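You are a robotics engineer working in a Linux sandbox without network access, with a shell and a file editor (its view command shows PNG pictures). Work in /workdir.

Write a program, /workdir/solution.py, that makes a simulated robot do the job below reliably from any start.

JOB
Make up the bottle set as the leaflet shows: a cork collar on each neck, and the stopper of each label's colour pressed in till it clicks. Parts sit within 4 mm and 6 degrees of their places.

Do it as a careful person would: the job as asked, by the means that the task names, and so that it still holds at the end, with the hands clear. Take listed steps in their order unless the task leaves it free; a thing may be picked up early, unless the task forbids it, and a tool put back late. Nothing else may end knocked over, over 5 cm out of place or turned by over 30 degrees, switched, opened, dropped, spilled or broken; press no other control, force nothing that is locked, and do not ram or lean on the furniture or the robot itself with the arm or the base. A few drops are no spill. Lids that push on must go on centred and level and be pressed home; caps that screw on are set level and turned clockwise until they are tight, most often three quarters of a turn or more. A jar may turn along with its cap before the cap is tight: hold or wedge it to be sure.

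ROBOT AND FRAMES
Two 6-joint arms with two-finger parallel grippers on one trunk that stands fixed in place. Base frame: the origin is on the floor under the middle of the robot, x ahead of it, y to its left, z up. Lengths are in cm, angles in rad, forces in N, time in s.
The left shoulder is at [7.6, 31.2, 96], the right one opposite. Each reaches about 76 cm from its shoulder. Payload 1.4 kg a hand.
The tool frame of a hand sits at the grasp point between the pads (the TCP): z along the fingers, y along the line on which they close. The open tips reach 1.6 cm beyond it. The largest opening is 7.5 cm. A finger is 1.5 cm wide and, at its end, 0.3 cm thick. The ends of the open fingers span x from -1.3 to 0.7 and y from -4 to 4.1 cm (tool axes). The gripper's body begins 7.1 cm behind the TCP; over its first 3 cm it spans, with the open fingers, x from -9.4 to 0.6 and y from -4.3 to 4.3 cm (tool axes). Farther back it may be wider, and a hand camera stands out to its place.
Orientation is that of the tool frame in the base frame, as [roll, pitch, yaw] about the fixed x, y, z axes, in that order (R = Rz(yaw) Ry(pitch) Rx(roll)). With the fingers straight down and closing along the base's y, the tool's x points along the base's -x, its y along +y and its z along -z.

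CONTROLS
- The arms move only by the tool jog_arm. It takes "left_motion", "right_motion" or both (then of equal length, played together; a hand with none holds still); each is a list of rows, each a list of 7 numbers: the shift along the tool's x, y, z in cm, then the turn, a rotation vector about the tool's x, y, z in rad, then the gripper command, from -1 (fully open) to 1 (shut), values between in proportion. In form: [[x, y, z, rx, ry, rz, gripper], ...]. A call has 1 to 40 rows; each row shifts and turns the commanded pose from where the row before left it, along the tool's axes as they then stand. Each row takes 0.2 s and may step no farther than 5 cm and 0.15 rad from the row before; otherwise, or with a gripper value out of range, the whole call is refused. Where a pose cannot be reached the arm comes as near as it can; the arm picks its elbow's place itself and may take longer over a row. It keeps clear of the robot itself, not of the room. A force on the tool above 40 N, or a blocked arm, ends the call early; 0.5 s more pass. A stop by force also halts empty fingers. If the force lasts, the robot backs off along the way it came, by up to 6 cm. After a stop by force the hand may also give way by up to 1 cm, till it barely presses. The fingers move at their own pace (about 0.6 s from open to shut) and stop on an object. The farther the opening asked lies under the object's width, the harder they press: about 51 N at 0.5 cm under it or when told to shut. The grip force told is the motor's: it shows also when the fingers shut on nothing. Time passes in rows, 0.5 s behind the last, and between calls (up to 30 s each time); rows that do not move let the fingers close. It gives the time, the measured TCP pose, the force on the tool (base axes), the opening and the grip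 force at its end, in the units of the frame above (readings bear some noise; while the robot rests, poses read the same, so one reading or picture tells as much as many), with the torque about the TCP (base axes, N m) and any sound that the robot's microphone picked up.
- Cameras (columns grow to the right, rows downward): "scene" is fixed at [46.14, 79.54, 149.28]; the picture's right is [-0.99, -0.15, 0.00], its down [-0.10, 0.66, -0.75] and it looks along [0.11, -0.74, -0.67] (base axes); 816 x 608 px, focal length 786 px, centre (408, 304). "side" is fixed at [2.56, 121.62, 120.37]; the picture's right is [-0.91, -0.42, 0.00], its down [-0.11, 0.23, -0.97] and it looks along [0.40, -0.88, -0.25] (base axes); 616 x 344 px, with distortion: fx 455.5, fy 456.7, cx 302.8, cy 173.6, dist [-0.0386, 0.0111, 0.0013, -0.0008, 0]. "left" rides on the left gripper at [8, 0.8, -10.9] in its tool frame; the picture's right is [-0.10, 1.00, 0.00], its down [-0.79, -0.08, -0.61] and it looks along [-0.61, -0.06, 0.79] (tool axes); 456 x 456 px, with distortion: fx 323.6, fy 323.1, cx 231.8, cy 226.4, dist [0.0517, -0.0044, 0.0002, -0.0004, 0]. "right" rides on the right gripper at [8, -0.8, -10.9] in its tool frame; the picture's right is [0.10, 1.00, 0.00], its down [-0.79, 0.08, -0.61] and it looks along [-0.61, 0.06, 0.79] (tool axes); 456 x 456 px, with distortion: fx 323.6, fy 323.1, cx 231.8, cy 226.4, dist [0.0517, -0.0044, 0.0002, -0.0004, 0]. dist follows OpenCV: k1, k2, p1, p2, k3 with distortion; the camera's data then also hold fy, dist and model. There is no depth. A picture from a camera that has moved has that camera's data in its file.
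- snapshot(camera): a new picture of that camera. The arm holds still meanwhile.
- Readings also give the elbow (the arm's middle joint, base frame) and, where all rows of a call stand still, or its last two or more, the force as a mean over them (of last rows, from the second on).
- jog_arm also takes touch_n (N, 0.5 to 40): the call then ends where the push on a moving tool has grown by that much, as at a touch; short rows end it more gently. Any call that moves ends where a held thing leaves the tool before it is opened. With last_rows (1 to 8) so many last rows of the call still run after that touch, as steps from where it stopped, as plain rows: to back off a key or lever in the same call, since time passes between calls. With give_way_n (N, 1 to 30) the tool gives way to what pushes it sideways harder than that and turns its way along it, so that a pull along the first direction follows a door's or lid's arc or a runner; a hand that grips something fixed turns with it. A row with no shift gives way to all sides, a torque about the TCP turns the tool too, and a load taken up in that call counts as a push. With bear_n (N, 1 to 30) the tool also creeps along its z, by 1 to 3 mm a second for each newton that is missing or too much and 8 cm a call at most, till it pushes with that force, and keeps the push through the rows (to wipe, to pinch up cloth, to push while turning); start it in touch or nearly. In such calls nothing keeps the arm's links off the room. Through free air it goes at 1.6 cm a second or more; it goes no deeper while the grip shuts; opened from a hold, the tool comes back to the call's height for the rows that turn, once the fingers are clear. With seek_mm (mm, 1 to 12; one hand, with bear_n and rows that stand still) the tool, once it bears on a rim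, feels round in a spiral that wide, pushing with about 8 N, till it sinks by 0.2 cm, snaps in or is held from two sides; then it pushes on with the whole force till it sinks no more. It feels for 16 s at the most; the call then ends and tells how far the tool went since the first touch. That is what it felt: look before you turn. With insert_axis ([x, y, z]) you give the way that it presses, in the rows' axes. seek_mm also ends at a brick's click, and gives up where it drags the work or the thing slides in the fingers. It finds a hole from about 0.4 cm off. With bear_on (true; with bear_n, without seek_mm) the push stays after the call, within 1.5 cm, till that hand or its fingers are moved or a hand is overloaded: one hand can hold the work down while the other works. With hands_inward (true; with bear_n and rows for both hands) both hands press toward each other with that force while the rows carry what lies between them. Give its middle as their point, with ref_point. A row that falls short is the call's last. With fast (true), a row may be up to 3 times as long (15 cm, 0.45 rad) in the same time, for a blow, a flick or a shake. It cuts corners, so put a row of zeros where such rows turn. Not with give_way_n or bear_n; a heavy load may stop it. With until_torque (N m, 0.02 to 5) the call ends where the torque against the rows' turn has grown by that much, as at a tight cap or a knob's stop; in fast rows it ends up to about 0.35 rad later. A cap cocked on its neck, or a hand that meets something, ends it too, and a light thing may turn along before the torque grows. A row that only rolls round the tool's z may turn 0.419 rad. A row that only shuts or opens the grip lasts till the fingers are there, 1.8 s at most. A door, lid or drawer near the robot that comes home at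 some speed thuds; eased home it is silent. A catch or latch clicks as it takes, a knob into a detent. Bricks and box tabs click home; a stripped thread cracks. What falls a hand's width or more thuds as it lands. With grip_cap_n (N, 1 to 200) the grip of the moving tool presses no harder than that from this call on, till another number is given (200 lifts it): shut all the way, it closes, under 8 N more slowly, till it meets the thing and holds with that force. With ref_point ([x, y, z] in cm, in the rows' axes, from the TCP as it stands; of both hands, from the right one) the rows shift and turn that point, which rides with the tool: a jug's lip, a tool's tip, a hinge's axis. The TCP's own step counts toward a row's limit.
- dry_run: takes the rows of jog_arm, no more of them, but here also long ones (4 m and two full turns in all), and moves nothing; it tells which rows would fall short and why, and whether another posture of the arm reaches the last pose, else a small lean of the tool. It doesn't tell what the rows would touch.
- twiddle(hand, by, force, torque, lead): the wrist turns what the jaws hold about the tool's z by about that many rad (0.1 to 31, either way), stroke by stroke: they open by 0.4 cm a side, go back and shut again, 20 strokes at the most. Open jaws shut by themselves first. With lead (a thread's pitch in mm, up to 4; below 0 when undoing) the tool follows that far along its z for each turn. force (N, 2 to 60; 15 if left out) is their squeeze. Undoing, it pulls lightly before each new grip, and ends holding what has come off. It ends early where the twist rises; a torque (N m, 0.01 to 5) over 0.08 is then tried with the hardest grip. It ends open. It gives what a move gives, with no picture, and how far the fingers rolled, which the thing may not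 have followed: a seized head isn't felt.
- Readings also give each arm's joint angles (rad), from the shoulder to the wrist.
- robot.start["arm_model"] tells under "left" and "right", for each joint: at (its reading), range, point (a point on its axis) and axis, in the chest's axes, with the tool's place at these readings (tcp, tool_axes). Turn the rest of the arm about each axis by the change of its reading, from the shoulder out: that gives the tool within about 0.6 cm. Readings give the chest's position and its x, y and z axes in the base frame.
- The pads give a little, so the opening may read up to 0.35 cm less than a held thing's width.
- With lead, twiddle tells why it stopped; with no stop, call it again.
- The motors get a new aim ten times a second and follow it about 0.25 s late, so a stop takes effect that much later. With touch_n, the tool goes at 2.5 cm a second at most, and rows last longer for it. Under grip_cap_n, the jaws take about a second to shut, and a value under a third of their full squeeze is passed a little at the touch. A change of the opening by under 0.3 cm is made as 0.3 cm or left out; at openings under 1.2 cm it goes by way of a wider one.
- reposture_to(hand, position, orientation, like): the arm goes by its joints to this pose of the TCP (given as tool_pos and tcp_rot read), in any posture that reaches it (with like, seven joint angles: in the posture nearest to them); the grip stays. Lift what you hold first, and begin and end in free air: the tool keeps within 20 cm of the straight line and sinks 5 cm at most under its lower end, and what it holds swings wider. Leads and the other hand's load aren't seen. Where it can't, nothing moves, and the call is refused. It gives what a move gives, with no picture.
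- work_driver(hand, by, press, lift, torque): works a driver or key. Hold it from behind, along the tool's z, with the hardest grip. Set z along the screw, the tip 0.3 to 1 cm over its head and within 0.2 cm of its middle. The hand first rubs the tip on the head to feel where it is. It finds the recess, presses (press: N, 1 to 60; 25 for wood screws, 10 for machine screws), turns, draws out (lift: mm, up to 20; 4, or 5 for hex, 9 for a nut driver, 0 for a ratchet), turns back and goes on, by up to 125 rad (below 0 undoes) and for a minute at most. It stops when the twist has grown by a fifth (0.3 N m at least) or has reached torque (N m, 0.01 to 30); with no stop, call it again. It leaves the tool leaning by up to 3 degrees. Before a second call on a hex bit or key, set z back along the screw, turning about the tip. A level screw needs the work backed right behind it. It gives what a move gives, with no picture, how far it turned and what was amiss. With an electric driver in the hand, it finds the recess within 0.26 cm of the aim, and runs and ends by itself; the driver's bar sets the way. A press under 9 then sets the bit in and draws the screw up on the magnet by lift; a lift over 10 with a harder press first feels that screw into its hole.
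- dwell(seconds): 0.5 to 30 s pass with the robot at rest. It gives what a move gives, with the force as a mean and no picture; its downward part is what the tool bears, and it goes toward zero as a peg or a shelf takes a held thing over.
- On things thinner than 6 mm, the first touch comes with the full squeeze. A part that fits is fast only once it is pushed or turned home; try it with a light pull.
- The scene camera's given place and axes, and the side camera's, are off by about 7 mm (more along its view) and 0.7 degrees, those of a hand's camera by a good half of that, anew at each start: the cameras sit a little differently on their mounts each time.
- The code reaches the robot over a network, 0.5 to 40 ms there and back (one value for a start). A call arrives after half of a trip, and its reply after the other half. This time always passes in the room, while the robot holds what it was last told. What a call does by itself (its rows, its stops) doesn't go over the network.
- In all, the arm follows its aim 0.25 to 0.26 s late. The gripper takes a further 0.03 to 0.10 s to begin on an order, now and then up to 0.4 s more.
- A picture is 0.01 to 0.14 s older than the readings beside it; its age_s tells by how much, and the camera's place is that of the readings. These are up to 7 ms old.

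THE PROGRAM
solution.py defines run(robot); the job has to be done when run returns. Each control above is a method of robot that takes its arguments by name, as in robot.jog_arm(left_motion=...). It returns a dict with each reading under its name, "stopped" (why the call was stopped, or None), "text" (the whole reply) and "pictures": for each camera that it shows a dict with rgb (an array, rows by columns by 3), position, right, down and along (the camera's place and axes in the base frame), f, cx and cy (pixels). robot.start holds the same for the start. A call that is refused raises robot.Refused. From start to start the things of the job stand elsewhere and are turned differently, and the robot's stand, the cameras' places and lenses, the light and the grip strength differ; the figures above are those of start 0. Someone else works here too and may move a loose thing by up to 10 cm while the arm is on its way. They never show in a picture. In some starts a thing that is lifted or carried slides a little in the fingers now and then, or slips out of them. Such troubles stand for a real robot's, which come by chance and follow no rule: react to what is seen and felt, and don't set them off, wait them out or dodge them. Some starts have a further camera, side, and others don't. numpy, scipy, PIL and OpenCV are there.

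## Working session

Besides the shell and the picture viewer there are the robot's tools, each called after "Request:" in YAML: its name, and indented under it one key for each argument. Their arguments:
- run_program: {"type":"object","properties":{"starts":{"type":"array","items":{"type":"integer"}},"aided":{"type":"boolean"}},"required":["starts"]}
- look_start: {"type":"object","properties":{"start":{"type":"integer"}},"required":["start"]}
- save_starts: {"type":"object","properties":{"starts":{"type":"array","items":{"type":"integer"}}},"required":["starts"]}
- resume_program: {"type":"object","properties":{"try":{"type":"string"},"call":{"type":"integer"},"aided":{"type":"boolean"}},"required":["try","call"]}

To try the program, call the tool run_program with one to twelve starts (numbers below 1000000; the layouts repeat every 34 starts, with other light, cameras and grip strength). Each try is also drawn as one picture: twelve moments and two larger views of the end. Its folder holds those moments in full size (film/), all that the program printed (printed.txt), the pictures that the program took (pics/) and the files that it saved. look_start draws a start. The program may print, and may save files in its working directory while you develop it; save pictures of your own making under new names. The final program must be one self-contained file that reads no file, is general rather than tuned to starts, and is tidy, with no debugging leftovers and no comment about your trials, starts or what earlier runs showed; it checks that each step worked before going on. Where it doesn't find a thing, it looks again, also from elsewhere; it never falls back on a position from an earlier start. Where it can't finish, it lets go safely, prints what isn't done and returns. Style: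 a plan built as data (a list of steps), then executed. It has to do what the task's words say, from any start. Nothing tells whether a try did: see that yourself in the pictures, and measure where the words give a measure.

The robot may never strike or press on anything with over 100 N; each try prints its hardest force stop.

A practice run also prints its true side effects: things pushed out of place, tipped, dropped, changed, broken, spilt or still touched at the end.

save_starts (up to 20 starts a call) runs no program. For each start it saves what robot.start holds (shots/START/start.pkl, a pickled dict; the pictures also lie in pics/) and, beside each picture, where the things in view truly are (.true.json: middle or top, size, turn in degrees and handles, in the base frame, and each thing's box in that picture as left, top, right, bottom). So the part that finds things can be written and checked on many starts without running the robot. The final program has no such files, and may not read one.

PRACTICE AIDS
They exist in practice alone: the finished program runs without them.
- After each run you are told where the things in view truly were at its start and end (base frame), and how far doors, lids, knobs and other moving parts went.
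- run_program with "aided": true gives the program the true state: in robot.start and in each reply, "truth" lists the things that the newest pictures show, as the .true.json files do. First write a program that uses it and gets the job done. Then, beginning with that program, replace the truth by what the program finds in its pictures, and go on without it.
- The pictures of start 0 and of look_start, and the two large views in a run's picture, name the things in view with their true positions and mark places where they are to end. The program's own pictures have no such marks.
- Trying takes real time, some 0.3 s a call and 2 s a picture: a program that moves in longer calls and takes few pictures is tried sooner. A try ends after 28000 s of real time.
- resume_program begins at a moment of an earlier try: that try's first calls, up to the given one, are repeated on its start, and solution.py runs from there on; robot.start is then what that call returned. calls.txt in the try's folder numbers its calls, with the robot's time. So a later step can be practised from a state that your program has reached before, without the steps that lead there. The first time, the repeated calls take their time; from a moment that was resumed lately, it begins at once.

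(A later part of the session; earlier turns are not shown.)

```bash
cd /workdir && cat src/9_job.py
```

```text
# ------------------------------------------------------------------ the job

@dataclass(eq=False)
class Step:
    """Puts a part into its seat, which is given as the place of its foot in the frame of its base."""
    stage: int
    words: str
    part: Thing
    base: Thing
    seat: tuple
    clicks: bool = False
    needs: list = field(default_factory=list)

    def rim(self):
        """How far the mouth of the seat lies over the seat."""
        return self.base.shape.height - self.seat[2]

    def pushes(self):
        """The forces, one after another, with which the part is pressed home."""
        return range(6, 48, 5) if self.clicks else (4, 8, 12, 16)

    def spot(self):
        return Spot(self.base.pose() @ pose(self.seat), self.rim() + 0.8, self.base)

    def offset(self):
        """Where the part's foot is, from its seat."""
        return carry(inverse(self.base.pose()), self.part.position()) - self.seat

    def done(self):
        if self.part.parent is not self.base:
            return False
        lean = length(self.part.local()[:2, 2]) * self.part.shape.height
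        return self.part.clicked if self.clicks else lean < 0.8 and self.offset()[2] < 0.35

    def due(self):
        return not self.done() and all(need.done() for need in self.needs)


@dataclass(eq=False)
class Fetch:
    """Brings a part from the end of the arms' reach to a handy place, before bottles in the stand bar the way."""
    words: str
    part: Thing
    stage, base = 0, None

    def spot(self):
        return None

    def due(self):
        distance = min(length((self.part.position() - arm_root(side))[:2]) for side in SIDES.values())
        return self.part.sightings > 0 and not isinstance(self.part.parent, Thing) and distance > 66


def make_plan(scene):
    """The leaflet's steps: bottles from the far end of the stand on, then collars, then stoppers."""
    holes = carry(scene.stand.pose(), np.outer(HOLES, X))
    collars = sorted(scene.collars, key=lambda collar: collar.position()[1])
    ranks = np.argsort(np.argsort(holes[:, 1]))
    plan = [Fetch(f"bring the {part.name} nearer", part) for part in scene.collars + scene.stoppers]
    for index in np.argsort(-length(holes - arm_root(1))):
        bottle, collar, stopper = scene.bottles[index], collars[ranks[index]], scene.stoppers[index]
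        stand_up = Step(1, f"stand the {bottle.name} in its hole", bottle, scene.stand, (HOLES[index], 0, 0.8))
        slip_on = Step(2, f"put a collar on the {bottle.name}", collar, bottle, (0, 0, 7.8), needs=[stand_up])
        press_in = Step(3, f"press the {stopper.name} into the {bottle.name}", stopper, bottle, (0, 0, 9.3),
                        clicks=True, needs=[stand_up, slip_on])
        plan += [stand_up, slip_on, press_in]
    return sorted(plan, key=lambda step: step.stage)


class Job:
    """Carries out steps with the arms, checking each move against pictures and readings."""
    AIMS = ((0, 0), (0, 0), (-0.22, 0), (0.22, 0), (0, 0.18), (0, -0.18))  # outward and across, for each try
    SEATED_DOUBTS = {BOTTLE: (0.06, 0.06, 0.03, 0.003, 0.003, 0), COLLAR: (0.08, 0.08, 0.08, 0.01, 0.01, 0),
                     STOPPER: (0.02, 0.02, 0.04, 0.003, 0.003, 0)}
    SWEEP = ((25, 55), (55, 50), (62, 22), (55, -5), (30, 0), (27, 28))  # for the left arm; the right one mirrors it
    ROUNDS, ATTEMPTS, MOVES, SECONDS = 3, 7, 6, 2500

    def __init__(self, robot):
        self.scene = Scene(robot)
        self.arms, self.belief = self.scene.arms, self.scene.belief
        self.failed, self.barred = [], []

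    # moving about

    def lookout(self, arm, heading, radius, height, pitch):
        """A high pose that faces a heading; the arm swings outward only as far as the room is known to be free."""
        room = arm.room - abs(arm_root(arm.side)[1]) - 4
        swing = arm.side * min(arm.side * heading, np.arcsin(min(room / (radius + 14), 1)))
        place = arm_root(arm.side) * (1, 1, 0) + (radius * np.cos(swing), radius * np.sin(swing), height)
        return pose(place, tool_rotation(heading, pitch))

    @staticmethod
    def outline_of(arm):
        """Balls that stand for the open hand and what it holds."""
        held = [part_balls(arm.load.shape, arm.load.local())] if arm.load else []
        return np.vstack([hand_balls(FULL_OPENING), *held])

    def route(self, arm, goal):
        """Joint readings that lead to a high pose above the things, drawn in as far as the leaflet requires."""
        balls = self.outline_of(arm)
        tall = Obstacles(thing for thing in self.scene.obstacles() if thing.shape in (LEAFLET, KEEP_OUT))
        end, drawn_in = arm.linkage.solve(goal), arm.linkage.solve(self.lookout(arm, 0, 25, 104, 0.3))
        if end is None:
            raise Obstruction(f"the {arm.name} arm cannot reach there")
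        routes = []
        for pull in (0.0, 0.4, 1.0):
            route, gap = [], np.inf
            for share in np.linspace(0, 1, 13)[1:-1]:
                joints = arm.joints + share * (end - arm.joints)
                joints[1:4] += pull * min(1, 3 * share, 3 - 3 * share) * (drawn_in - joints)[1:4]
                tool = arm.linkage.pose_at(joints)
                joints[1] -= max(0, CEILING - 0.5 - lowest(balls, tool)) / length(tool[:2, 3] - arm_root(arm.side)[:2])
                gap = min(gap, tall.gap(carry(arm.linkage.pose_at(joints), balls[:, :3]), balls[:, 3]))
                route.append(joints)
            routes.append((min(gap, 2.5) - 0.2 * pull, route + [end]))
        return max(routes, key=lambda option: option[0])[1]

    def travel(self, arm, goal):
        self.clear_for(arm)
        arm.sync()
        arm.parked = False
        arm.follow(self.route(arm, goal))

    def clear_for(self, worker):
        """Parks the other arms at the sides."""
        for arm in self.arms:
            if arm is not worker and not arm.parked:
                arm.sync()
                arm.follow(self.route(arm, self.lookout(arm, 0.6 * arm.side, 18, 103, 0.17)))
                arm.parked = True

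    # looking

    def look_from(self, arm=None, goal=None):
        """Takes a picture with a hand's camera from a pose, or else of the whole table with the arms out of the way."""
        try:
            self.clear_for(arm)
            if arm and not arm.passes(self.route(arm, goal)):
                return
            if arm:
                self.travel(arm, goal)
        except Obstruction as obstruction:
            print(f"on the way to a look: {obstruction}")
        self.scene.look(arm.name if arm else "scene")

    def look_at(self, target, arm, swing=0.0, radius=None):
        """Points a hand's camera at a place on the table and takes a picture."""
        way = target[:2] - arm_root(arm.side)[:2]
        heading = np.clip(np.arctan2(way[1], way[0]) + swing, -1.3, 1.3)
        radius = radius or np.clip(length(way) - 17, 18, 42)
        self.look_from(arm, self.lookout(arm, heading, radius, 104, np.interp(length(way), (40, 60), (0.18, 0.3))))

    def nearest_first(self, place):
        return sorted(self.arms, key=lambda arm: length(place[:2] - arm_root(arm.side)[:2]))

    def views_of(self, thing):
        """Targets, arms and swings for looking round a thing's last place, then all over the table if it is gone."""
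        last, from_afar = thing.position()[:2], (np.zeros(2), None, 0.0)
        near, far = self.nearest_first(last)
        views = [(last, near, 0.0), from_afar, (last, far, 0.0), (last, near, 0.3), (last, near, -0.3)]
        sweep = [(np.array([x, y * arm.side]), arm, 0.0) for arm in (near, far) for x, y in self.SWEEP]
        return (views if last.any() else [from_afar]) + ([] if thing.sightings else sweep)

    def locate(self, thing):
        """Looks from more and more places till a thing has been seen from two; tells whether its place is known."""
        taken = []
        while (thing.missed or thing.sightings < (1 if thing.shape is LEAFLET else 2)) and len(taken) < 20:
            if len(taken) == 4 and thing.missed and thing.shape.walls and not thing.parent:
                thing.lose()
            fresh = [view for view in self.views_of(thing)
                     if not any(view[1:] == old[1:] and length(view[0] - old[0]) < 6 for old in taken)]
            if not fresh:
                break
            self.scene.thorough = bool(taken)
            taken.append(fresh[0])
            target, arm, swing = fresh[0]
            if arm:
                self.look_at(target, arm, swing)
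            else:
                self.look_from()
        self.scene.thorough = False
        return thing.sightings > 0 and not thing.missed

    def survey(self):
        """Finds all things, and the front of the stand."""
        scene = self.scene
        self.look_from()
        for arm, heading in itertools.product(self.arms, (-0.6, 0.25)):
            self.look_from(arm, self.lookout(arm, heading * arm.side, 22, 106, 0.35))
        for thing in scene.things:
            self.locate(thing)
        if not scene.stand.sightings:
            raise Setback("the stand is nowhere to be seen")
        for radius, arm in itertools.product((18, 30), self.arms):
            if scene.plate_evidence < 0.3:
                self.look_at(scene.stand.position(), arm, radius=radius)
        if scene.plate_evidence < 0.05:
            raise Setback("the front of the stand cannot be told")

    def check(self, arm, thing):
        """Takes a picture with a hand's camera; the work goes on only if all is as it was planned for."""
        for moved in self.scene.look(arm.name):
            nearby = length((moved.position() - arm.pose()[:3, 3])[:2]) < 25
            if nearby or moved is thing or (thing and thing.rides(moved)):
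                raise Setback(f"the {moved.name} is not where it was")
        for needed in self.scene.things:
            if needed.missed and thing and (needed is thing or thing.rides(needed)):
                raise Setback(f"the {needed.name} is not to be seen")
        if thing and arm.load and arm.load.missed:
            raise Misfit(f"the {arm.load.name} has turned in the fingers")

    # handling

    def holder_of(self, part):
        return next((arm for arm in self.arms if arm.load is part), None)

    def allowed(self, visit, step):
        """Whether the robot would let the arm down to its work, and let it press there."""
        arm, force = visit.arm, 0.6 * max(step.pushes()) if visit.spot.base else 0.0
        try:
            way = [*self.route(arm, visit.perch), *arm.straight(visit.perch, visit.lifted),
                   *arm.straight(visit.lifted, visit.work())]
        except Obstruction:
            return False
        return arm.passes(way + [way[-1] + arm.overreach(way[-1], force)])

    def next_visit(self, step, to_table=False):
        """The first visit of the best next move of a step's part that the robot can follow."""
        part, goal = step.part, step.spot()
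        choices = [(1,) if to_table else (0, 1), (2,)] if self.holder_of(part) else [(0, 1, 2)]
        for tiers, margins in itertools.product(choices, MARGINS):
            seated = goal and part.parent is step.base
            start = Spot(part.pose(), goal.rise, step.base) if seated else Spot(part.pose(), leans=margins.leans)
            for _ in range(5):
                planner = Planner(self.arms, self.scene.obstacles(), part, margins, self.barred)
                visits = planner.next_visits(None if planner.holder else start, goal, self.scene.free_places(), tiers)
                if not visits:
                    break
                self.clear_for(visits[0].arm)
                refused = [visit for visit in visits if not self.allowed(visit, step)]
                if not refused:
                    return visits[0]
                self.barred += refused
        raise DeadEnd(f"no hand has a way for the {part.name}")

    def come_to(self, visit, thing):
        self.travel(visit.arm, visit.perch)
        self.check(visit.arm, thing)
        visit.arm.way_out = [visit.lifted, visit.perch]

    def grip(self, part, visit):
        arm = visit.arm

        def work(height=0.0):
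            return shifted(part.pose() @ visit.spin @ inverse(visit.hold), Z * height)

        if not part.parent:
            self.belief.loosen(part.block, slack(part.shape, part.pose(), 0.0, 0.15))
        arm.opening = visit.opening
        self.come_to(visit, part)
        arm.glide(work(visit.spot.rise), work(0.5))
        self.check(arm, part)
        for _ in range(3):
            arm.glide(work(), free=False)
            error = length((carry(arm.pose(), PINCH) - carry(work(), PINCH)) * (0.55, 0.55, 1))
            if error < 0.27:
                break
        if error > 0.6:
            raise Obstruction(f"the hand did not get down to the {part.name}")
        arm.set_opening(0)
        if not arm.holds(part.shape):
            arm.set_opening(visit.opening)
            part.missed = True
            raise Setback(f"the fingers did not close on the {part.name}")
        seen = inverse(arm.pose()) @ part.pose()
        pinch = carry(seen, Z * GRIP_HEIGHT[part.shape.name]) * (1, 0, 1)
        hold = hold_for(part.shape, np.arctan2(-seen[0, 2], -seen[2, 2]), pinch=pinch)
        part.attach(arm.linkage, hold, (0.1, 0.04, 0.06, 0.008, 0.02, 0))
        off_middle = np.sqrt(max(0, part.shape.radius ** 2 - (arm.width / 2 + 0.08) ** 2))
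        self.belief.loosen(part.block, off_middle * np.c_[np.r_[0.7 * hold[:3, 0], 0, 0, 0], np.r_[0, 0, 0, 0.2 * Y]])
        arm.load, part.sightings = part, max(part.sightings, 2)

    def let_go(self, visit, base, place, doubts, clicked=False):
        arm, part = visit.arm, visit.arm.load
        part.attach(base, place, doubts)
        arm.load, part.missed, part.clicked = None, False, clicked
        arm.ease()
        arm.set_opening(visit.opening)

    def set_down(self, part, visit):
        """Leaves the part on the table, to be taken again in another way."""
        arm, place = visit.arm, visit.spot.place @ visit.spin

        def work(height):
            return shifted(place @ inverse(part.local()), Z * (height + visit.drop))

        self.come_to(visit, None)
        arm.glide(work(1.2), work(0.7))
        self.check(arm, None)
        arm.glide(work(-0.15), free=False)
        arm.press([2])
        place[:2, 3] = part.position()[:2]
        self.let_go(visit, None, place, slack(part.shape, place, 0.3, 0.1))

    def jostle(self, base):
        """Allows for what a touch may have done to the stand and to a bottle in it."""
        self.belief.loosen(self.scene.stand.block, (0.06, 0.06, 0, 0, 0, 0.004))
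        if base.shape is BOTTLE:
            self.belief.loosen(base.block, (0.04, 0.04, 0, 0.002, 0.002, 0))

    def enter(self, step, visit):
        """Brings the held part into the mouth of its seat, trying afresh where it lands on the rim."""
        arm, part, rim = visit.arm, step.part, step.rim()
        self.come_to(visit, step.base)
        for outward, across in self.AIMS:
            arm.glide(*(self.over_seat(step, visit, rim + height) for height in (1.8, 0.8)))
            self.check(arm, step.base)
            mouth = carry(step.base.pose(), step.seat + Z * rim)
            away = unit((mouth - arm_root(arm.side)) * (1, 1, 0))
            mouth += (outward + 0.03) * away + across * np.cross(Z, away)
            arm.line_up(part.local()[:3, 3], mouth, 0.12 if part.shape is BOTTLE else 0.07)
            arm.sink(part.local()[:3, 3], mouth[2] - 1.3)
            if step.offset()[2] > rim - 0.5:
                arm.lean_to(arm.command + 2.5 * arm.levers(arm.joints) / arm.STIFFNESS)
            self.jostle(step.base)
            if step.offset()[2] < rim - 0.5:
                return
            arm.ease()
            arm.linkage.doubt()
        raise Misfit(f"the {part.name} does not find its way in")

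    @staticmethod
    def over_seat(step, visit, height):
        """The tool's pose that holds the part at a height over its seat."""
        return shifted(step.spot().place, Z * height) @ visit.spin @ inverse(step.part.local())

    def seat(self, step, visit):
        """Lowers the held part into its seat, presses it home and lets go."""
        arm, part = visit.arm, step.part
        arm.glide(self.over_seat(step, visit, -0.1), pace=0.25, free=False)
        try:
            arm.press(step.pushes(), lambda: arm.heard_click or step.offset()[2] < (-1.8 if step.clicks else 0.25))
        except Setback:
            if not arm.heard_click:
                raise
        self.jostle(step.base)
        if not (arm.heard_click if step.clicks else step.offset()[2] < 0.5):
            raise Setback(f"the {part.name} does not go home")
        self.let_go(visit, step.base, pose(step.seat), self.SEATED_DOUBTS[part.shape], arm.heard_click)

    def recover(self, step, setback):
        """Brings the hands up after a setback, and notes where a part that has left them may be."""
        print(f"{step.words}: {setback}")
        if step.base and self.holder_of(step.part) and length(step.offset()) < step.rim():
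            step.base.missed = True
        for arm in self.arms:
            for _ in range(4):
                if arm.load and not arm.holds(arm.load.shape):
                    over_seat = step.base and arm.load is step.part and length(step.offset()[:2]) < 1.0
                    arm.load.lose()
                    if over_seat:
                        step.part.attach(step.base, pose(step.seat), (0.1, 0.1, 0.3, 0.03, 0.03, 0))
                        step.part.sightings = 1
                    arm.load, arm.opening = None, max(arm.width, 2 * arm.load.shape.radius + 0.8)
                try:
                    arm.set_opening(0 if arm.load else arm.opening)
                    arm.withdraw()
                    break
                except Setback:
                    continue

    def attempt(self, step):
        """Makes one move after another till the step is done."""
        for _ in range(self.MOVES):
            for thing in filter(None, (self.scene.stand, step.base, step.part)):
                if not self.holder_of(thing) and not self.locate(thing):
                    raise DeadEnd(f"the {thing.name} is nowhere to be seen")
            if step.due():
                self.pay(self.next_visit(step), step)
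            if not step.due():
                return

    def pay(self, visit, step):
        """Takes, seats or sets down the part; a visit that stops the arm or fails twice is not tried again."""
        arm = visit.arm
        arm.heard_click = False
        try:
            if not arm.load:
                self.grip(step.part, visit)
            elif visit.spot.base:
                self.enter(step, visit)
            else:
                self.set_down(step.part, visit)
            if visit.spot.base:
                self.seat(step, visit)
            arm.withdraw()
        except Setback as setback:
            if isinstance(setback, Obstruction) or any(visit.resembles(other) for other in self.failed):
                self.barred.append(visit)
            self.failed.append(visit)
            raise
        self.scene.look(arm.name)

    def abandon(self, arm):
        """Lowers a part as far as there is room under the hand, and lets go of it."""
        part, top, balls = arm.load, arm.pose(), self.outline_of(arm)
        obstacles = Obstacles(thing for thing in self.scene.obstacles() if thing is not part)
        depths = np.arange(lowest(balls, top) - TABLE_HEIGHT - 0.2, 0, -0.5)
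        ends = (shifted(top, -Z * depth) for depth in depths)
        arm.way_out = [top]
        arm.glide(next((end for end in ends if obstacles.sweep(balls, top, end) > 0.3), top), free=False)
        part.lose()
        arm.load = None
        arm.set_opening(FULL_OPENING)
        arm.withdraw()

    def empty_hand(self, step):
        """Sets a step's part down on the table if a hand still holds it."""
        stuck = False
        for count in range(self.ATTEMPTS):
            arm = self.holder_of(step.part)
            if not arm:
                return
            try:
                if stuck:
                    self.abandon(arm)
                else:
                    self.pay(self.next_visit(step, to_table=True), step)
            except Setback as setback:
                self.recover(step, setback)
                stuck = isinstance(setback, DeadEnd) or count >= self.ATTEMPTS - 3

    def pursue(self, step):
        """Works on a step till it is done or has failed too often; the hands end empty."""
        for _ in range(self.ATTEMPTS):
            if not step.due() or self.overdue():
                break
            try:
                self.attempt(step)
            except Setback as setback:
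                self.recover(step, setback)
                if isinstance(setback, DeadEnd):
                    break
                if isinstance(setback, Misfit):
                    self.empty_hand(step)
        self.empty_hand(step)

    def overdue(self):
        return max(arm.reply["t"] for arm in self.arms) > self.SECONDS

    def review(self, plan):
        """Looks at the stand; a step whose part has left its seat is due again."""
        stand = self.scene.stand
        self.look_at(stand.position(), self.nearest_first(stand.position())[0])
        for step in plan:
            if step.base and step.done() and self.locate(stand):
                self.locate(step.part)

    def execute(self, plan):
        for stage in sorted({step.stage for step in plan}):
            steps = [step for step in plan if step.stage == stage or (step.base and step.stage < stage)]
            for _ in range(self.ROUNDS):
                if not any(step.due() for step in steps) or self.overdue():
                    break
                self.failed, self.barred = [], []
                for step in steps:
                    self.pursue(step)
                self.review(steps)


def run(robot):
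    job, plan = Job(robot), []
    try:
        job.survey()
        plan = make_plan(job.scene)
        job.execute(plan)
        job.clear_for(None)
    except Setback as setback:
        print("stopped:", setback)
    for words in [step.words for step in plan if step.base and not step.done()] if plan else ["the whole job"]:
        print("not done:", words)
```

```bash
cd /workdir && cat src/7_planning.py src/8_scene.py
```

```text
# ------------------------------------------------------------------ planning

CEILING = TABLE_HEIGHT + 16.0
PITCHES = sorted(np.radians(np.r_[-60:50:5, 47.5, 50:62, 70:151:10, -150:-69:10]), key=lambda pitch: abs(pitch - 0.25))
SPINS = [pose(rotation=turn(Z * angle)) for angle in np.radians(np.arange(0, 360, 10))]
PINCH, EYE = np.array([0.0, 0.0, 0.9]), np.array([8.0, 0.0, -10.9])  # in the tool's frame
GRIP_HEIGHT = {"bottle": 5.4, "collar": 0.95, "stopper": 2.8}
RELAY_COST = 2.5


@dataclass
class Margins:
    """How much room a grip has; the later ones of the list are for parts that are hemmed in or far away."""
    play: float  # of the open fingers round the part
    gap: float  # between the hand and other things
    table: float  # between the hand's body and the table
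    elbow: float  # its least bend
    ahead: float = 0.0  # of the part's axis beyond the pinch
    leans: tuple = (0.0,)  # of the hand to either side, as it takes the part
    drop: float = 0.0  # of a part that cannot be set right down


MARGINS = (
    Margins(2.2, 0.3, 0.8, 0.5),
    Margins(1.2, 0.3, 0.5, 0.42),
    Margins(2.2, 0.3, 0.3, 0.42, leans=(-0.5, -0.35, 0.35, 0.5)),
    Margins(1.0, 0.0, 0.25, 0.42, ahead=0.4),
    Margins(2.0, 0.1, 0.2, 0.35, ahead=0.2, leans=(-0.55, -0.42, 0.42, 0.55)),
    Margins(1.0, 0.2, 0.2, 0.42, ahead=0.9, drop=0.5),
    Margins(0.8, 0.2, 0.2, 0.38, ahead=1.3, drop=1.5),
    Margins(0.8, -0.15, 0.1, 0.35, ahead=0.4, drop=1.5),
    Margins(0.8, 0.0, 0.1, 0.35, ahead=1.7, drop=1.5),
)


def hold_for(shape, pitch, ahead=0.0, pinch=PINCH):
    """The pose in the tool's frame of a round part that is gripped at a pitch to its axis."""
    rotation = tool_rotation(0, pitch).T
    return pose(pinch + rotation @ (ahead, 0, -GRIP_HEIGHT[shape.name]), rotation)


def hand_balls(opening):
    """Centres and radii of balls that stand for the hand, in the tool's frame."""
    balls = []
    for z, sign in itertools.product((1.4, 0.4, -0.6, -1.6, -3, -4.4, -5.8, -7.1), (1, -1)):
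        back, thick = np.interp(-z, (-1.6, 0, 7.1), (-0.5, -1.9, -8)), np.interp(-z, (-1.4, 1.3, 7.1), (0.3, 0.7, 3.1))
        balls += [(x, sign * (opening / 2 + y), z, 0) for x in (0.7, back / 2, back) for y in (0, thick)]
    balls += [(x, y, -8.3, 1.5) for x in (-8, -5.6, -3.2, -0.8) for y in (-3.2, 0, 3.2)]
    balls += [(-4.4, 0, z, 3) for z in (-12, -15, -18)] + [(-9.5, 0, -19.5, 4)]
    balls += [(x, 0, -12.5, 1.1) for x in (0, 2, 4, 6)]
    camera = ((7.7, -11.85), (9, -10.85), (10, -12.15), (8.7, -13.15))
    balls += [(x, y, z, 0.4) for x, z in camera for y in (-1.7, 0, 1.7)]
    return np.array(balls)


def part_balls(shape, hold):
    """The same for a part whose pose in the tool's frame is hold."""
    points = np.vstack([ring(solid.radius + 0.05, z, count=10)[0] for solid in shape.solids
                        for z in np.linspace(solid.low, solid.high, 2 + int((solid.high - solid.low) / 3))])
    return np.c_[carry(hold, points), np.zeros(len(points))]


def lowest(balls, tool):
    return (balls[:, :3] @ tool[2, :3] - balls[:, 3]).min() + tool[2, 3]


class Obstacles:
    """Things as they are believed to stand, for measuring gaps to them."""

    def __init__(self, things):
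        self.entries = [(thing, inverse(thing.pose()), thing.position()) for thing in things]

    def gap(self, centres, radii, skip=None):
        least = np.inf
        for thing, back, position in self.entries:
            extent = thing.shape.radius + 3 + (thing.shape.height if back[2, 2] < 0.9 else 0)
            near = length(centres[:, :2] - position[:2]) - radii < extent
            if thing is not skip and near.any():
                least = min(least, (thing.shape.distance(carry(back, centres[near])) - radii[near]).min())
        return least

    def sweep(self, balls, start, end, skip=None):
        """The least gap of balls on a straight way."""
        shift = end[:3, 3] - start[:3, 3]
        centres = carry(start, balls[:, :3]) + np.linspace(0, 1, int(length(shift) / 1.2) + 2)[:, None, None] * shift
        return self.gap(centres.reshape(-1, 3), np.tile(balls[:, 3], len(centres)), skip)

    def hide(self, target, eye, base):
        """Whether anything but the base and what it bears stands between the eye and a target."""
        return any(thing.shape.hides(carry(back, [target]), carry(back, eye), 0.4).any()
                   for thing, back, _ in self.entries if not base or not (thing is base or thing.rides(base)))


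@dataclass(eq=False)
class Spot:
    """A pose for a part, how far it must rise from there to be free, and what it sits in or on."""
    place: np.ndarray
    rise: float = 1.2
    base: Thing = None
    leans: tuple = (0.0,)


@dataclass
class Visit:
    """A way for a hand down to a spot: from the perch to the lifted pose, then straight down to its work."""
    arm: Arm
    spot: Spot
    spin: np.ndarray
    hold: np.ndarray
    opening: float
    cost: float = 0.0
    drop: float = 0.0
    lifted: np.ndarray = None
    perch: np.ndarray = None

    def work(self):
        return shifted(self.spot.place @ self.spin @ inverse(self.hold), Z * self.drop)

    def resembles(self, other):
        step = inverse(self.work()) @ other.work()
        return self.arm is other.arm and length(step[:3, 3]) < 2 and length(turn_vector(step[:3, :3])) < 0.3


class Planner:
    """Rates ways of taking and placing one part."""

    def __init__(self, arms, things, part, margins, barred=()):
        self.part, self.margins, self.barred = part, margins, barred
        self.arms = [arm for arm in arms if arm.load in (None, part)]
        self.obstacles = Obstacles(thing for thing in things if thing is not part and not thing.rides(part))
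        self.opening = 2 * part.shape.radius + margins.play
        self.hand = hand_balls(self.opening)
        self.body = self.hand[self.hand[:, 2] < -3]
        self.holder = next((arm for arm in arms if arm.load is part), None)
        self.successor = Planner(arms, things, part, replace(margins, ahead=0.0), barred) if margins.ahead else None
        self.visits = {}

    def posture_cost(self, arm, tool):
        joints = arm.linkage.solve(tool)
        if joints is None or joint_margin(joints) < 0.06 or joints[2] < self.margins.elbow or abs(joints[0]) > 1.9:
            return np.inf
        return (max(0, 0.2 - joint_margin(joints)) * 8 + max(0, 0.9 - joints[2]) * 4
                + 0.5 * (joints[4] - np.pi / 2) ** 2 + 0.1 * joints[5] ** 2)

    def complete(self, visit):
        """Adds the best way out, and the cost of tight gaps, a blocked view and overhang; false if there is none."""
        arm, work, base, obstacles = visit.arm, visit.work(), visit.spot.base, self.obstacles
        lifted = visit.lifted = shifted(work, Z * visit.spot.rise)
        points = forward(arm.side, arm.linkage.solve(work))[1]
        forearm = np.linspace(points[2], points[4], 8)
        gap = min(obstacles.sweep(self.hand, work, lifted), obstacles.gap(forearm, np.full(8, 4.0)))
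        if gap < self.margins.gap or any(visit.resembles(other) for other in self.barred):
            return False
        held, target = part_balls(self.part.shape, visit.hold), carry(visit.spot.place, Z * self.part.shape.height / 2)
        climb = max(CEILING - lowest(np.vstack([self.hand, held]), lifted), 3.0)
        back, inward = -work[:3, 2], unit((arm_root(arm.side) - target) * (1, 1, 0))
        ways = []
        for penalty, way in ((0, back), (0.15, Z + back), (0.3, Z), (0.4, Z + 0.35 * inward + back / 2)):
            perch = shifted(lifted, way * climb / way[2])
            posture = max(self.posture_cost(arm, place) for place in (lifted, perch))
            if np.isfinite(posture):
                tight = min(gap, obstacles.sweep(self.hand, lifted, perch),
                            obstacles.sweep(held, lifted, perch, base) + 0.3)
                blocked = np.mean([obstacles.hide(target, carry(place, EYE), base) for place in (lifted, perch)])
                overhang = max(arm.overhang(arm.linkage.solve(place)) for place in (lifted, perch))
                risks = 1.5 * max(0, 1.8 - tight) ** 2 + 1.5 * blocked + 0.35 * overhang
                if tight >= self.margins.gap:
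                    ways.append((penalty + 0.3 * posture + risks, perch))
                    if not risks:
                        break
        if ways:
            extra, visit.perch = min(ways, key=lambda option: option[0])
            visit.cost += extra
        return bool(ways)

    def best_visit(self, arm, spot, hold, drop=0.0):
        """The best workable visit to a spot with the part held so, if there is one."""
        if spot.base and length(carry(inverse(hold), PINCH)[:2]) > 0.85:
            return None
        options, best, bound = [], None, np.inf
        grip = pose(Z * GRIP_HEIGHT[self.part.shape.name])
        leans = [grip @ pose(rotation=turn(X * lean)) @ inverse(grip) for lean in spot.leans]
        for lean, spin in itertools.product(leans, SPINS):
            visit = Visit(arm, spot, spin @ lean, hold, self.opening)
            work = visit.work()
            room = min(lowest(self.hand, work) + 0.1, lowest(self.body, work) - self.margins.table) - TABLE_HEIGHT
            if work[2, 2] < -0.45 and abs(work[2, 1]) < 0.55 and room > -drop:
                visit.drop = max(0.0, -room)
                visit.cost = self.posture_cost(arm, visit.work()) + 4 * (abs(work[2, 1]) + visit.drop)
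                options.append(visit)
        for visit in sorted(options, key=lambda option: option.cost):
            if visit.cost < bound - 0.15 and self.complete(visit) and visit.cost < bound:
                best, bound = visit, visit.cost
        return best

    def visit(self, arm, spot, pitch):
        if (arm, spot, pitch) not in self.visits:
            head_down = abs(pitch) > 2.2
            hold = hold_for(self.part.shape, pitch, self.margins.ahead, PINCH + 0.4 * Z * head_down)
            self.visits[arm, spot, pitch] = self.best_visit(arm, spot, hold)
        return self.visits[arm, spot, pitch]

    def transfer(self, start, goal, bound=np.inf):
        """The cost and the visits of the cheapest way from start to goal in one grip; no start means from the hand."""
        if start is None:
            placing = self.best_visit(self.holder, goal, self.part.local(), self.margins.drop)
            return (placing.cost, [placing]) if placing and placing.cost < bound else (np.inf, [])
        best = []
        for pitch, arm in itertools.product(PITCHES, self.arms):
            cost = (5 if goal.base else 1) * min(abs(pitch - 0.25), 1.3) ** 2
            for spot in (goal, start) if goal.base else (start, goal):
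                visit = self.visit(arm, spot, pitch) if cost < bound - 0.15 else None
                cost += visit.cost if visit else np.inf
            if cost < bound:
                bound, best = cost, [self.visit(arm, start, pitch), self.visit(arm, goal, pitch)]
        return (bound if best else np.inf), best

    def stations(self, goal, places, tier):
        """Where the part may go next, each with its toll and the later move that it must allow.

        Tier 0 is the goal, tier 1 are standing rests, and tier 2 lying ones, for a part that has to be turned over.
        """
        if tier == 0:
            return [(0.0, goal, None)] if goal else []
        shape = self.part.shape
        room = np.array([shape.radius if tier == 1 else shape.height / 2 + 1])
        free = [place for place in places if self.obstacles.gap(np.array([[*place, TABLE_HEIGHT + 1]]), room) > 2.5]
        rests = [Spot(shape.resting(0, 0, place)) for place in free[:12 if tier == 1 else 4]]
        if tier == 1:
            return [(RELAY_COST + 0.03 * rank, rest, goal and (rest, goal)) for rank, rest in enumerate(rests)]
        stations = []
        for rest, heading in itertools.product(rests, np.radians(np.arange(0, 360, 45))):
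            lying, tipped = (Spot(shape.resting(tilt, heading, rest.place[:2, 3])) for tilt in (shape.tilts[1], 1.8))
            stations += [(2 * RELAY_COST, lying, (lying, rest)), (2 * RELAY_COST + 1, tipped, (lying, rest))]
        return stations

    def next_visits(self, start, goal, places, tiers):
        """The visits of the best next move: a taking and a placing, or a placing alone for a part in a hand."""
        if start and not any(self.visit(arm, start, pitch) for pitch in PITCHES for arm in self.arms):
            return []
        least, best = np.inf, []
        for tier in tiers:
            if least < (0, RELAY_COST + 1, np.inf)[tier]:
                break
            for toll, spot, later in self.stations(goal, places, tier):
                cost, visits = self.transfer(start, spot, least - toll)
                if visits and later:
                    cost += (self.successor or self).transfer(*later, least - toll - cost)[0]
                if toll + cost < least:
                    least, best = toll + cost, visits
        return best


# ------------------------------------------------------------------ the scene

SET = (("green", "red"), ("brown", "black"), ("blue", "white"), ("clear", "yellow"))  # glass and label, from the left


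class Scene:
    """All that is known of the table, kept up to date from pictures."""

    def __init__(self, robot):
        self.robot, self.belief = robot, Belief()
        belief, pictures = self.belief, robot.start["pictures"]
        self.arms = [Arm(robot, belief, name) for name in SIDES]
        fixed = pictures["scene"]
        axes = Rotation.from_matrix(np.c_[fixed["right"], fixed["down"], fixed["along"]]).as_matrix()
        self.cameras = {arm.name: arm.camera for arm in self.arms}
        self.cameras["scene"] = Frame(belief, None, pose(fixed["position"], axes), [0.7] * 3 + [0.01] * 3)
        self.trunk, self.keep_out = Thing(belief, TRUNK), Thing(belief, KEEP_OUT)
        self.leaflet = Thing(belief, LEAFLET, paints=("ink", "white"))
        self.stand = Thing(belief, STAND, paints=("dark wood", "hollow", "table"))
        self.holder = Thing(belief, HOLDER, paints=("pale wood", "hollow", "table"))
        self.bottles = [Thing(belief, BOTTLE, glass, (label, glass)) for glass, label in SET]
        self.stoppers = [Thing(belief, STOPPER, label, (label, "cork")) for _, label in SET]
        self.collars = [Thing(belief, COLLAR, "cork", ("cork",)) for _ in SET]
        for kind in (self.bottles, self.stoppers):
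            for thing in kind:
                thing.rivals = [other.paints for other in kind if other is not thing]
        self.things = [self.stand, self.holder, self.leaflet, *self.bottles, *self.stoppers, *self.collars]
        self.plate_evidence, self.thorough, self.footprints = 0.0, False, []
        for arm in self.arms:
            track(Picture(pictures[arm.name], arm.camera), [arm.hand], [])

    def known(self):
        return [thing for thing in self.things if thing.sightings]

    def obstacles(self):
        return self.known() + [self.keep_out]

    def blockers(self, picture):
        links = [arm.links for arm in self.arms if arm.camera is not picture.camera]
        return self.known() + [self.trunk] + [arm.hand for arm in self.arms] + links

    def look(self, camera):
        """Takes a picture and brings the belief up to date; returns the things that turned up in a new place."""
        picture = Picture(self.robot.snapshot(camera=camera)["pictures"][camera], self.cameras[camera])
        for arm in self.arms:
            if arm.load and arm.name == camera:
                self.watch_load(picture, arm)
        loads = [arm.load for arm in self.arms]
        standing = [thing for thing in self.known() if thing not in (self.leaflet, *loads)]
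        merits = {thing: self.verdict(picture, trace) for thing, trace in self.follow(picture, standing).items()}
        merits = {thing: float(merit) for thing, merit in merits.items() if merit is not None}
        for thing, merit in merits.items():
            thing.missed = merit < 0.18
            thing.sightings += merit > 0.3 and length(picture.camera.position() - thing.found_from) > 3
            if thing.sightings > 1:
                thing.mirages = []
            elif thing.missed:
                thing.lose()
        turned_up = []
        for thing in self.things:
            doubtful = not thing.sightings or thing.missed or (merits.get(thing, 1) < 0.45 and not thing.parent)
            if doubtful and thing not in loads and self.search(picture, thing, merits.get(thing, 0)):
                turned_up.append(thing)
        self.footprints += [thing.position()[:2] for thing in merits if thing.sightings == 2 and thing.parent is None]
        for arm in self.arms:
            arm.room = max([arm.room] + [arm.side * y + 10 for _, y in self.footprints])
        if self.stand.sightings and not self.stand.missed:
            self.read_plate(picture)
        return turned_up

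    def verdict(self, picture, trace):
        """How well a picture bears out a thing's place and colours, or None where it cannot tell."""
        thing, familiar = trace.thing, trace.thing.sightings >= 2
        near = length(picture.camera.position() - thing.middle()) < 25
        if trace.share < 0.5 or not (near or steep(picture, thing.middle())):
            return trace.support if familiar and trace.share > 0.25 and trace.support > 0.55 else None
        if trace.end_on and (thing.shape is BOTTLE or (familiar and trace.support < 0.45)):
            return trace.support if trace.support < 0.1 or (familiar and trace.support > 0.45) else None
        paint = paint_match(picture, thing, self.blockers(picture))
        return trace.support * (max(paint, trace.support) if familiar else paint)

    def follow(self, picture, things):
        """Tracks the things; where they are off, it tries if doubting the arm or their seating explains that."""
        belief, linkage = self.belief, picture.camera.parent

        def agreement(traces, witnesses):
            heard = [traces[thing] for thing in witnesses if thing in traces and not traces[thing].end_on]
            shares = np.array([trace.share for trace in heard])
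            return shares @ [trace.support for trace in heard] / shares.sum() if shares.sum() > 0.25 else np.nan

        prior = belief.mean.copy(), belief.cov.copy()
        traces = track(picture, things, self.blockers(picture))
        outcome, suspects = (belief.mean, belief.cov), [(linkage, things)] if linkage else []
        suspects += [(thing, [thing] + [rider for rider in things if rider.rides(thing)])
                     for thing in traces if thing.parent]
        for suspect, witnesses in suspects:
            before = agreement(traces, witnesses)
            if before < 0.5:
                belief.mean, belief.cov = prior[0].copy(), prior[1].copy()
                suspect.doubt()
                retried = track(picture, things, self.blockers(picture))
                if agreement(retried, witnesses) > max(0.58, before + 0.2):
                    return retried
                belief.mean, belief.cov = outcome
        return traces

    def watch_load(self, picture, arm):
        """Finds how the part now sits between the fingers, where it may have slid."""
        part, down = arm.load, -arm.pose()[2, :3]
        swing = np.r_[np.cross(Y, part.local()[:3, 3] - PINCH), Y]
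        for slide, angle in ((0.08, 0.012), (0.6, 0.15)):
            causes = np.c_[np.r_[down * slide, 0, 0, 0], np.r_[X * slide / 3, 0, 0, 0], swing * angle]
            self.belief.loosen(part.block, causes)
            trace = track(picture, [part], self.blockers(picture)).get(part)
            support = trace.support if trace else 0.0
            if support > 0.4:
                break
        part.missed = support < 0.3

    def search(self, picture, thing, merit_now):
        """Looks for a thing that is not where it was; tells whether it turned up somewhere else."""
        shape, known = thing.shape, thing.sightings or thing.missed
        blockers = [other for other in self.blockers(picture)
                    if other is not thing and (other.parent or not other.missed)]
        tilts = shape.tilts + shape.slants if known else shape.tilts if self.thorough else shape.tilts[:1]
        anywhere = not thing.sightings or (self.thorough and thing.parent)
        merit, place = find(picture, thing, blockers, tilts, np.inf if anywhere else 15.0)
        if merit < max(0.6 if thing.parent else 0.36 if self.thorough else 0.45, merit_now + 0.15):
            return False
        step = inverse(thing.pose()) @ place
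        if thing.parent and length(step[:2, 3]) < 2 * shape.radius:
            return False
        moved = not thing.sightings or length(step[:3, 3]) > 0.7 or step[2, 2] < 0.95
        doubts = slack(shape, place, 5.0, 0.3) if thing is not self.leaflet else (5, 5, 1, 0.04, 0.04, 0.3)
        if moved:
            thing.last_sure = thing.pose() if thing.sightings > 1 else thing.last_sure
            thing.sightings, thing.found_from = 1, picture.camera.position()
        elif shape.walls:
            place = place @ pose(rotation=turn(Z * np.arctan2(step[0, 1], step[0, 0])))  # keeps planned grips valid
        thing.attach(None, place, doubts)
        thing.missed = False
        drop = fit(self.belief, [Trace(picture, thing, blockers + [thing])], self.belief.mean.copy(), (2, 2))[0]
        self.belief.cov = self.belief.cov - drop
        if thing is self.stand and moved:
            self.plate_evidence = min(self.plate_evidence, 0.1)
        return moved

    def read_plate(self, picture):
        """Weighs which long side of the stand bears the brass plate, and keeps that side toward the stand's -y."""
        place, eye, blockers = self.stand.pose(), picture.camera.position(), self.blockers(picture)
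        for sign in (1, -1):
            middle, ends = (carry(place, [(x, -3.85 * sign, z) for x in xs for z in (1.1, 1.5, 1.9)])
                            for xs in ((-4, -3, -1.5, 0, 1.5, 3, 4), (-12, -9, -7, 7, 9, 12)))
            middle, ends = (points[picture.covers(points) & ~hidden(points, eye, blockers, self.stand)]
                            for points in (middle, ends))
            squareness = -sign * unit(eye - place[:3, 3]) @ place[:3, 1]
            if len(middle) >= 9 and len(ends) >= 6 and squareness > 0.2:
                brass = picture.likeness("brass", middle).mean() - picture.likeness("brass", ends).mean()
                self.plate_evidence += sign * (brass - 0.2) * min(1, squareness / 0.4)
        if self.plate_evidence < 0:
            self.stand.home, self.plate_evidence = self.stand.home @ HALF_TURN, -self.plate_evidence

    def free_places(self):
        """Places that must be on the table, because they lie amid things that stood on it; the handiest come first."""
        planes, grid = ConvexHull(self.footprints).equations, table_grid(5.0)[:, :2]
        grid = grid[(grid @ planes[:, :2].T + planes[:, 2]).max(1) < -1.5]
        return grid[np.argsort(length((grid - (38, 0)) * (1, 1.3)))]
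```

```bash
cd /workdir && cat tmp/lg.sh; ls runs/032_start64 | head -20; cat runs/032_start64/printed.txt | head -40; wc -l runs/032_start64/log.txt; cat exp/dev.py exp/drop.py
```

```text
#!/bin/bash
# lg.sh run_start t0 t1
awk -v a=$2 -v b=$3 '$1>=a && $1<=b' /workdir/runs/$1/log.txt | grep -v -E "${4:-zzzz}" | sed 's/  */ /g; s/\[ /[/g; s/ \]/]/g' | cut -c1-${W:-190}
calls.txt
film
film.png
log.txt
o001.jpg
o002.jpg
o003.jpg
o004.jpg
o005.jpg
o006.jpg
o007.jpg
o008.jpg
o009.jpg
o010.jpg
o011.jpg
o012.jpg
o013.jpg
o014.jpg
o015.jpg
o016.jpg
592 the brown bottle slipped from the right hand
754 the brown bottle is not to be seen
1576 the hand did not get down to the brown bottle
2620 stand the brown bottle in its hole
2620 stand the blue bottle in its hole
2620 stand the clear bottle in its hole
2620 put a collar on the green bottle
2620 put a collar on the brown bottle
2620 put a collar on the blue bottle
2620 put a collar on the clear bottle
2620 press the red stopper into the green bottle
2620 press the black stopper into the brown bottle
2620 press the white stopper into the blue bottle
2620 press the yellow stopper into the clear bottle
end t=2620 looks=222 cpu=1279
383 runs/032_start64/log.txt


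# ---- development logging
import time as _time, pickle as _pickle
_log = open("log.txt", "w")
_state = dict(n=0, t=0.0, job=None, truth={})
np.set_printoptions(precision=2, suppress=True, linewidth=200)
_print = print
def L(*a):
    _print("%6.1f" % _state["t"], *a, file=_log, flush=True)
def print(*a):
    L("PRINT", *a); _print("%.0f" % _state["t"], " ".join(map(str, a)).split(": ", 1)[-1][:70])
def _wrap(cls, name, before=None, after=None):
    f = getattr(cls, name)
    def g(self, *a, **k):
        if before: before(self, *a, **k)
        r = f(self, *a, **k)
        if after: after(self, r, *a, **k)
        return r
    setattr(cls, name, g)
def _took(self, r, reply):
    _state["t"] = reply.get("t", _state["t"])
    heard = [l for l in reply["text"].splitlines() if l.startswith("heard")]
    if "out of reach" in reply["text"] or reply.get("stopped"): L("TEXT", " | ".join(l for l in reply["text"].splitlines() if not l.startswith(("left_", "right_", "chest")))[:600])
    if heard or reply.get("stopped"): L("   ", self.name, heard, reply.get("stopped"))
_wrap(Arm, "take", after=_took)
_track = track
def track(picture, things, blockers, least=0.4):
    r = _track(picture, things, blockers, least)
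    if _state["job"] and picture.camera.belief is _state["job"].belief:
        _state["pic"] = picture; _state.setdefault("traces", {}).update(r)
    return r
def _short(t): return t.name.replace(" bottle", "B").replace(" stopper", "S").replace("cork collar", "C%d" % (_state["job"].scene.collars.index(t) if t.shape is COLLAR else 0))
def _looked(self, r, camera):
    pic, traces = _state["pic"], _state.pop("traces", {})
    _state["n"] += 1
    L("look %d %s" % (_state["n"], camera), " ".join("%s:%.2f%s" % (_short(t), tr.support, "!" * int(t.missed)) for t, tr in traces.items() if tr.share > 0.3),
      "NEW " + " ".join("%s%s%s" % (_short(t), t.middle(), "" if t.pose()[2, 2] > 0.9 else "tilt%.0f" % np.degrees(np.arccos(t.pose()[2, 2]))) for t in r) if r else "")
    for arm in self.arms:
        if arm.load and arm.name == camera:
            h = arm.load.local(); L("     hold", carry(h, Z * GRIP_HEIGHT[arm.load.shape.name]), "pitch %.1f" % np.degrees(np.arctan2(-h[0, 2], -h[2, 2])), "w", arm.width)
    sc = 2 if camera != "scene" else 1.5
    im = cv2.resize(pic.rgb, None, fx=sc, fy=sc, interpolation=cv2.INTER_CUBIC)[..., ::-1].copy()
    for t in self.things:
        if t.sightings:
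            tr = Trace(pic, t, self.blockers(pic))
            if len(tr.points) > 3:
                tr.measure(2)
                for u, o, s in zip(tr.pixels, tr.offsets, tr.sharpness):
                    cv2.circle(im, tuple(((u + .5) * sc - .5).round().astype(int)), 1, (0, 255, 0) if s > .4 and abs(o) < 1 else (0, 0, 255), -1)
                cv2.putText(im, "%s %.2f" % (_short(t), tr.support), tuple((tr.pixels.mean(0) * sc).astype(int)), 0, .45, (255, 0, 255), 1)
    cv2.imwrite("o%03d.jpg" % _state["n"], im, [cv2.IMWRITE_JPEG_QUALITY, 85])
_wrap(Scene, "look", after=_looked)
_wrap(Thing, "doubt", before=lambda self: L("DOUBT", self.name))
_wrap(Linkage, "doubt", before=lambda self: L("DOUBT", self.side, self.joints))
def _made(self, r, robot): _state["job"] = self
_wrap(Job, "__init__", after=_made)
def _surveyed(self, r):
    L("SURVEY plate %.2f" % self.scene.plate_evidence, "stand yaw %.0f" % np.degrees(np.arctan2(*self.scene.stand.pose()[1::-1, 0])), " ".join("%s%s*%d" % (_short(t), t.middle()[:2], t.sightings) for t in self.scene.things))
_wrap(Job, "survey", after=_surveyed)
def _visit(self, v, step, *a, **k):
    L("VISIT", step.words, v.arm.name, "held" if v.arm.load else "take", "pitch %.0f" % np.degrees(np.arctan2(-v.hold[0, 2], -v.hold[2, 2])), "cost %.1f drop %.1f open %.1f ahead %.1f lean %.0f" % (v.cost, v.drop, v.opening, -carry(inverse(v.hold), PINCH)[0], np.degrees(np.arcsin(v.work()[2, 1]))), "at", v.spot.place[:3, 3], "q", v.arm.linkage.solve(v.work()), "cpu %.0f" % _time.process_time())
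    _state["step"] = step
_wrap(Job, "next_visit", after=_visit)
def _st(name):
    def after(self, r, *a, **k):
        st = _state.get("step")
        L("    ", name, "off", st.offset() if st and st.base and self.load else "", "F", np.array(self.reply[self.name + "_contact_force"]), "c-q", ((self.command - self.joints) * 1e3).round().astype(int), *(["arg", a[-1]] if name == "set_opening" else []), "w", self.width)
    _wrap(Arm, name, after=after)
for _n in ("line_up", "sink", "lean_to", "set_opening"): _st(_n)
def _lined(self, r, point, goal, tol): L("      miss", self.crossing(point, goal)[0])
_wrap(Arm, "line_up", after=_lined)
def _glided(self, r, *goals, **k):
    e = inverse(goals[-1]) @ self.pose(); st = _state.get("step")
    L("     glide err", self.pose()[:3, 3] - goals[-1][:3, 3], "%.1fdeg" % np.degrees(length(turn_vector(e[:3, :3]))), "F", np.array(self.reply[self.name + "_contact_force"]), *(["off", st.offset()] if st and st.base and self.load and length(st.offset()) < 7 else []))
_wrap(Arm, "glide", after=_glided)
_run = run
def run(robot):
    _run(robot)
    j = _state["job"]
    L("END", [(a.name, j.belief.mean[a.linkage.terms[0]], a.extra_friction * 1e3) for a in j.arms])
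    _print("end t=%.0f looks=%d cpu=%.0f" % (_state["t"], _state["n"], _time.process_time()))

# ---- recording for offline replay
import io as _io
_rec = []
def _record(self, r, reply):
    n = self.name
    _rec.append(dict(t=_state["t"], arm=n, c=self.command.copy(), q=self.joints.copy(), F=reply[n + "_contact_force"], M=reply[n + "_torque"], w=self.width,
                     load=self.load.shape.name if self.load else None, tag=_state.get("tag"), pose=self.pose()))
_wrap(Arm, "take", after=_record)
for _n in ("line_up", "sink", "press", "ease", "set_opening", "glide", "sync"):
    _wrap(Arm, _n, before=lambda self, *a, _n=_n, **k: _state.update(tag=_n), after=lambda self, *a, **k: _state.update(tag=None))
class _Pick(_pickle.Pickler):
    def persistent_id(self, o):
        if o is _state["job"].scene.robot: return "None"
        if isinstance(o, dict) and "text" in o and "pictures" in o: return "None"
        if isinstance(o, (type, Shape)):
            for k, v in globals().items():
                if v is o and not k.startswith("_"): return k
_Pic = Picture.__init__
def _newpic(self, data, camera):
    _Pic(self, data, camera)
    job = _state["job"]
    if job:
        d = {k: v for k, v in data.items() if k != "rgb"}; d["png"] = cv2.imencode(".png", np.asarray(data["rgb"]))[1].tobytes()
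        name = next(k for k, v in job.scene.cameras.items() if v is camera)
        with open("s%03d.pkl" % (_state["n"] + 1), "wb") as f: _Pick(f).dump((job.scene, name, d, _state["t"]))
Picture.__init__ = _newpic
_run2 = run
def run(robot):
    try: _run2(robot)
    finally: _pickle.dump(_rec, open("rec.pkl", "wb"))

# ---- practice drops: lets some parts go during the lift
_drop = dict(rng=None, done=set(), height=None)
_withdraw, _rows = Arm.withdraw, Arm.rows
def _rows2(self, commands):
    rows, aim = _rows(self, commands)
    if _drop["height"] and self.load:
        for row, joints in zip(rows[self.name + "_motion"], commands):
            if forward(self.side, joints)[0][2, 3] > _drop["height"]:
                row[6] = 1 - 2 * (2 * self.load.shape.radius + 0.2) / FULL_OPENING
    return rows, aim
def _withdraw2(self):
    if _drop["rng"] is None:
        _drop["rng"] = np.random.default_rng(int(np.asarray(self.robot.start["pictures"]["left"]["rgb"]).sum()) + DROP_SEED)
    rng, part = _drop["rng"], self.load
    if part and part not in _drop["done"] and self.way_out:
        _drop["done"].add(part)
        if rng.random() < (0.5 if part.shape is BOTTLE else 0.25):
            _drop["height"] = self.pose()[2, 3] + rng.uniform(2, 8)
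            L("INJECT drop", part.name, part.position())
            try: _withdraw(self)
            finally: _drop["height"] = None
            self.set_opening(0)
    _withdraw(self)
DROP_SEED = 4
Arm.withdraw, Arm.rows = _withdraw2, _rows2
```

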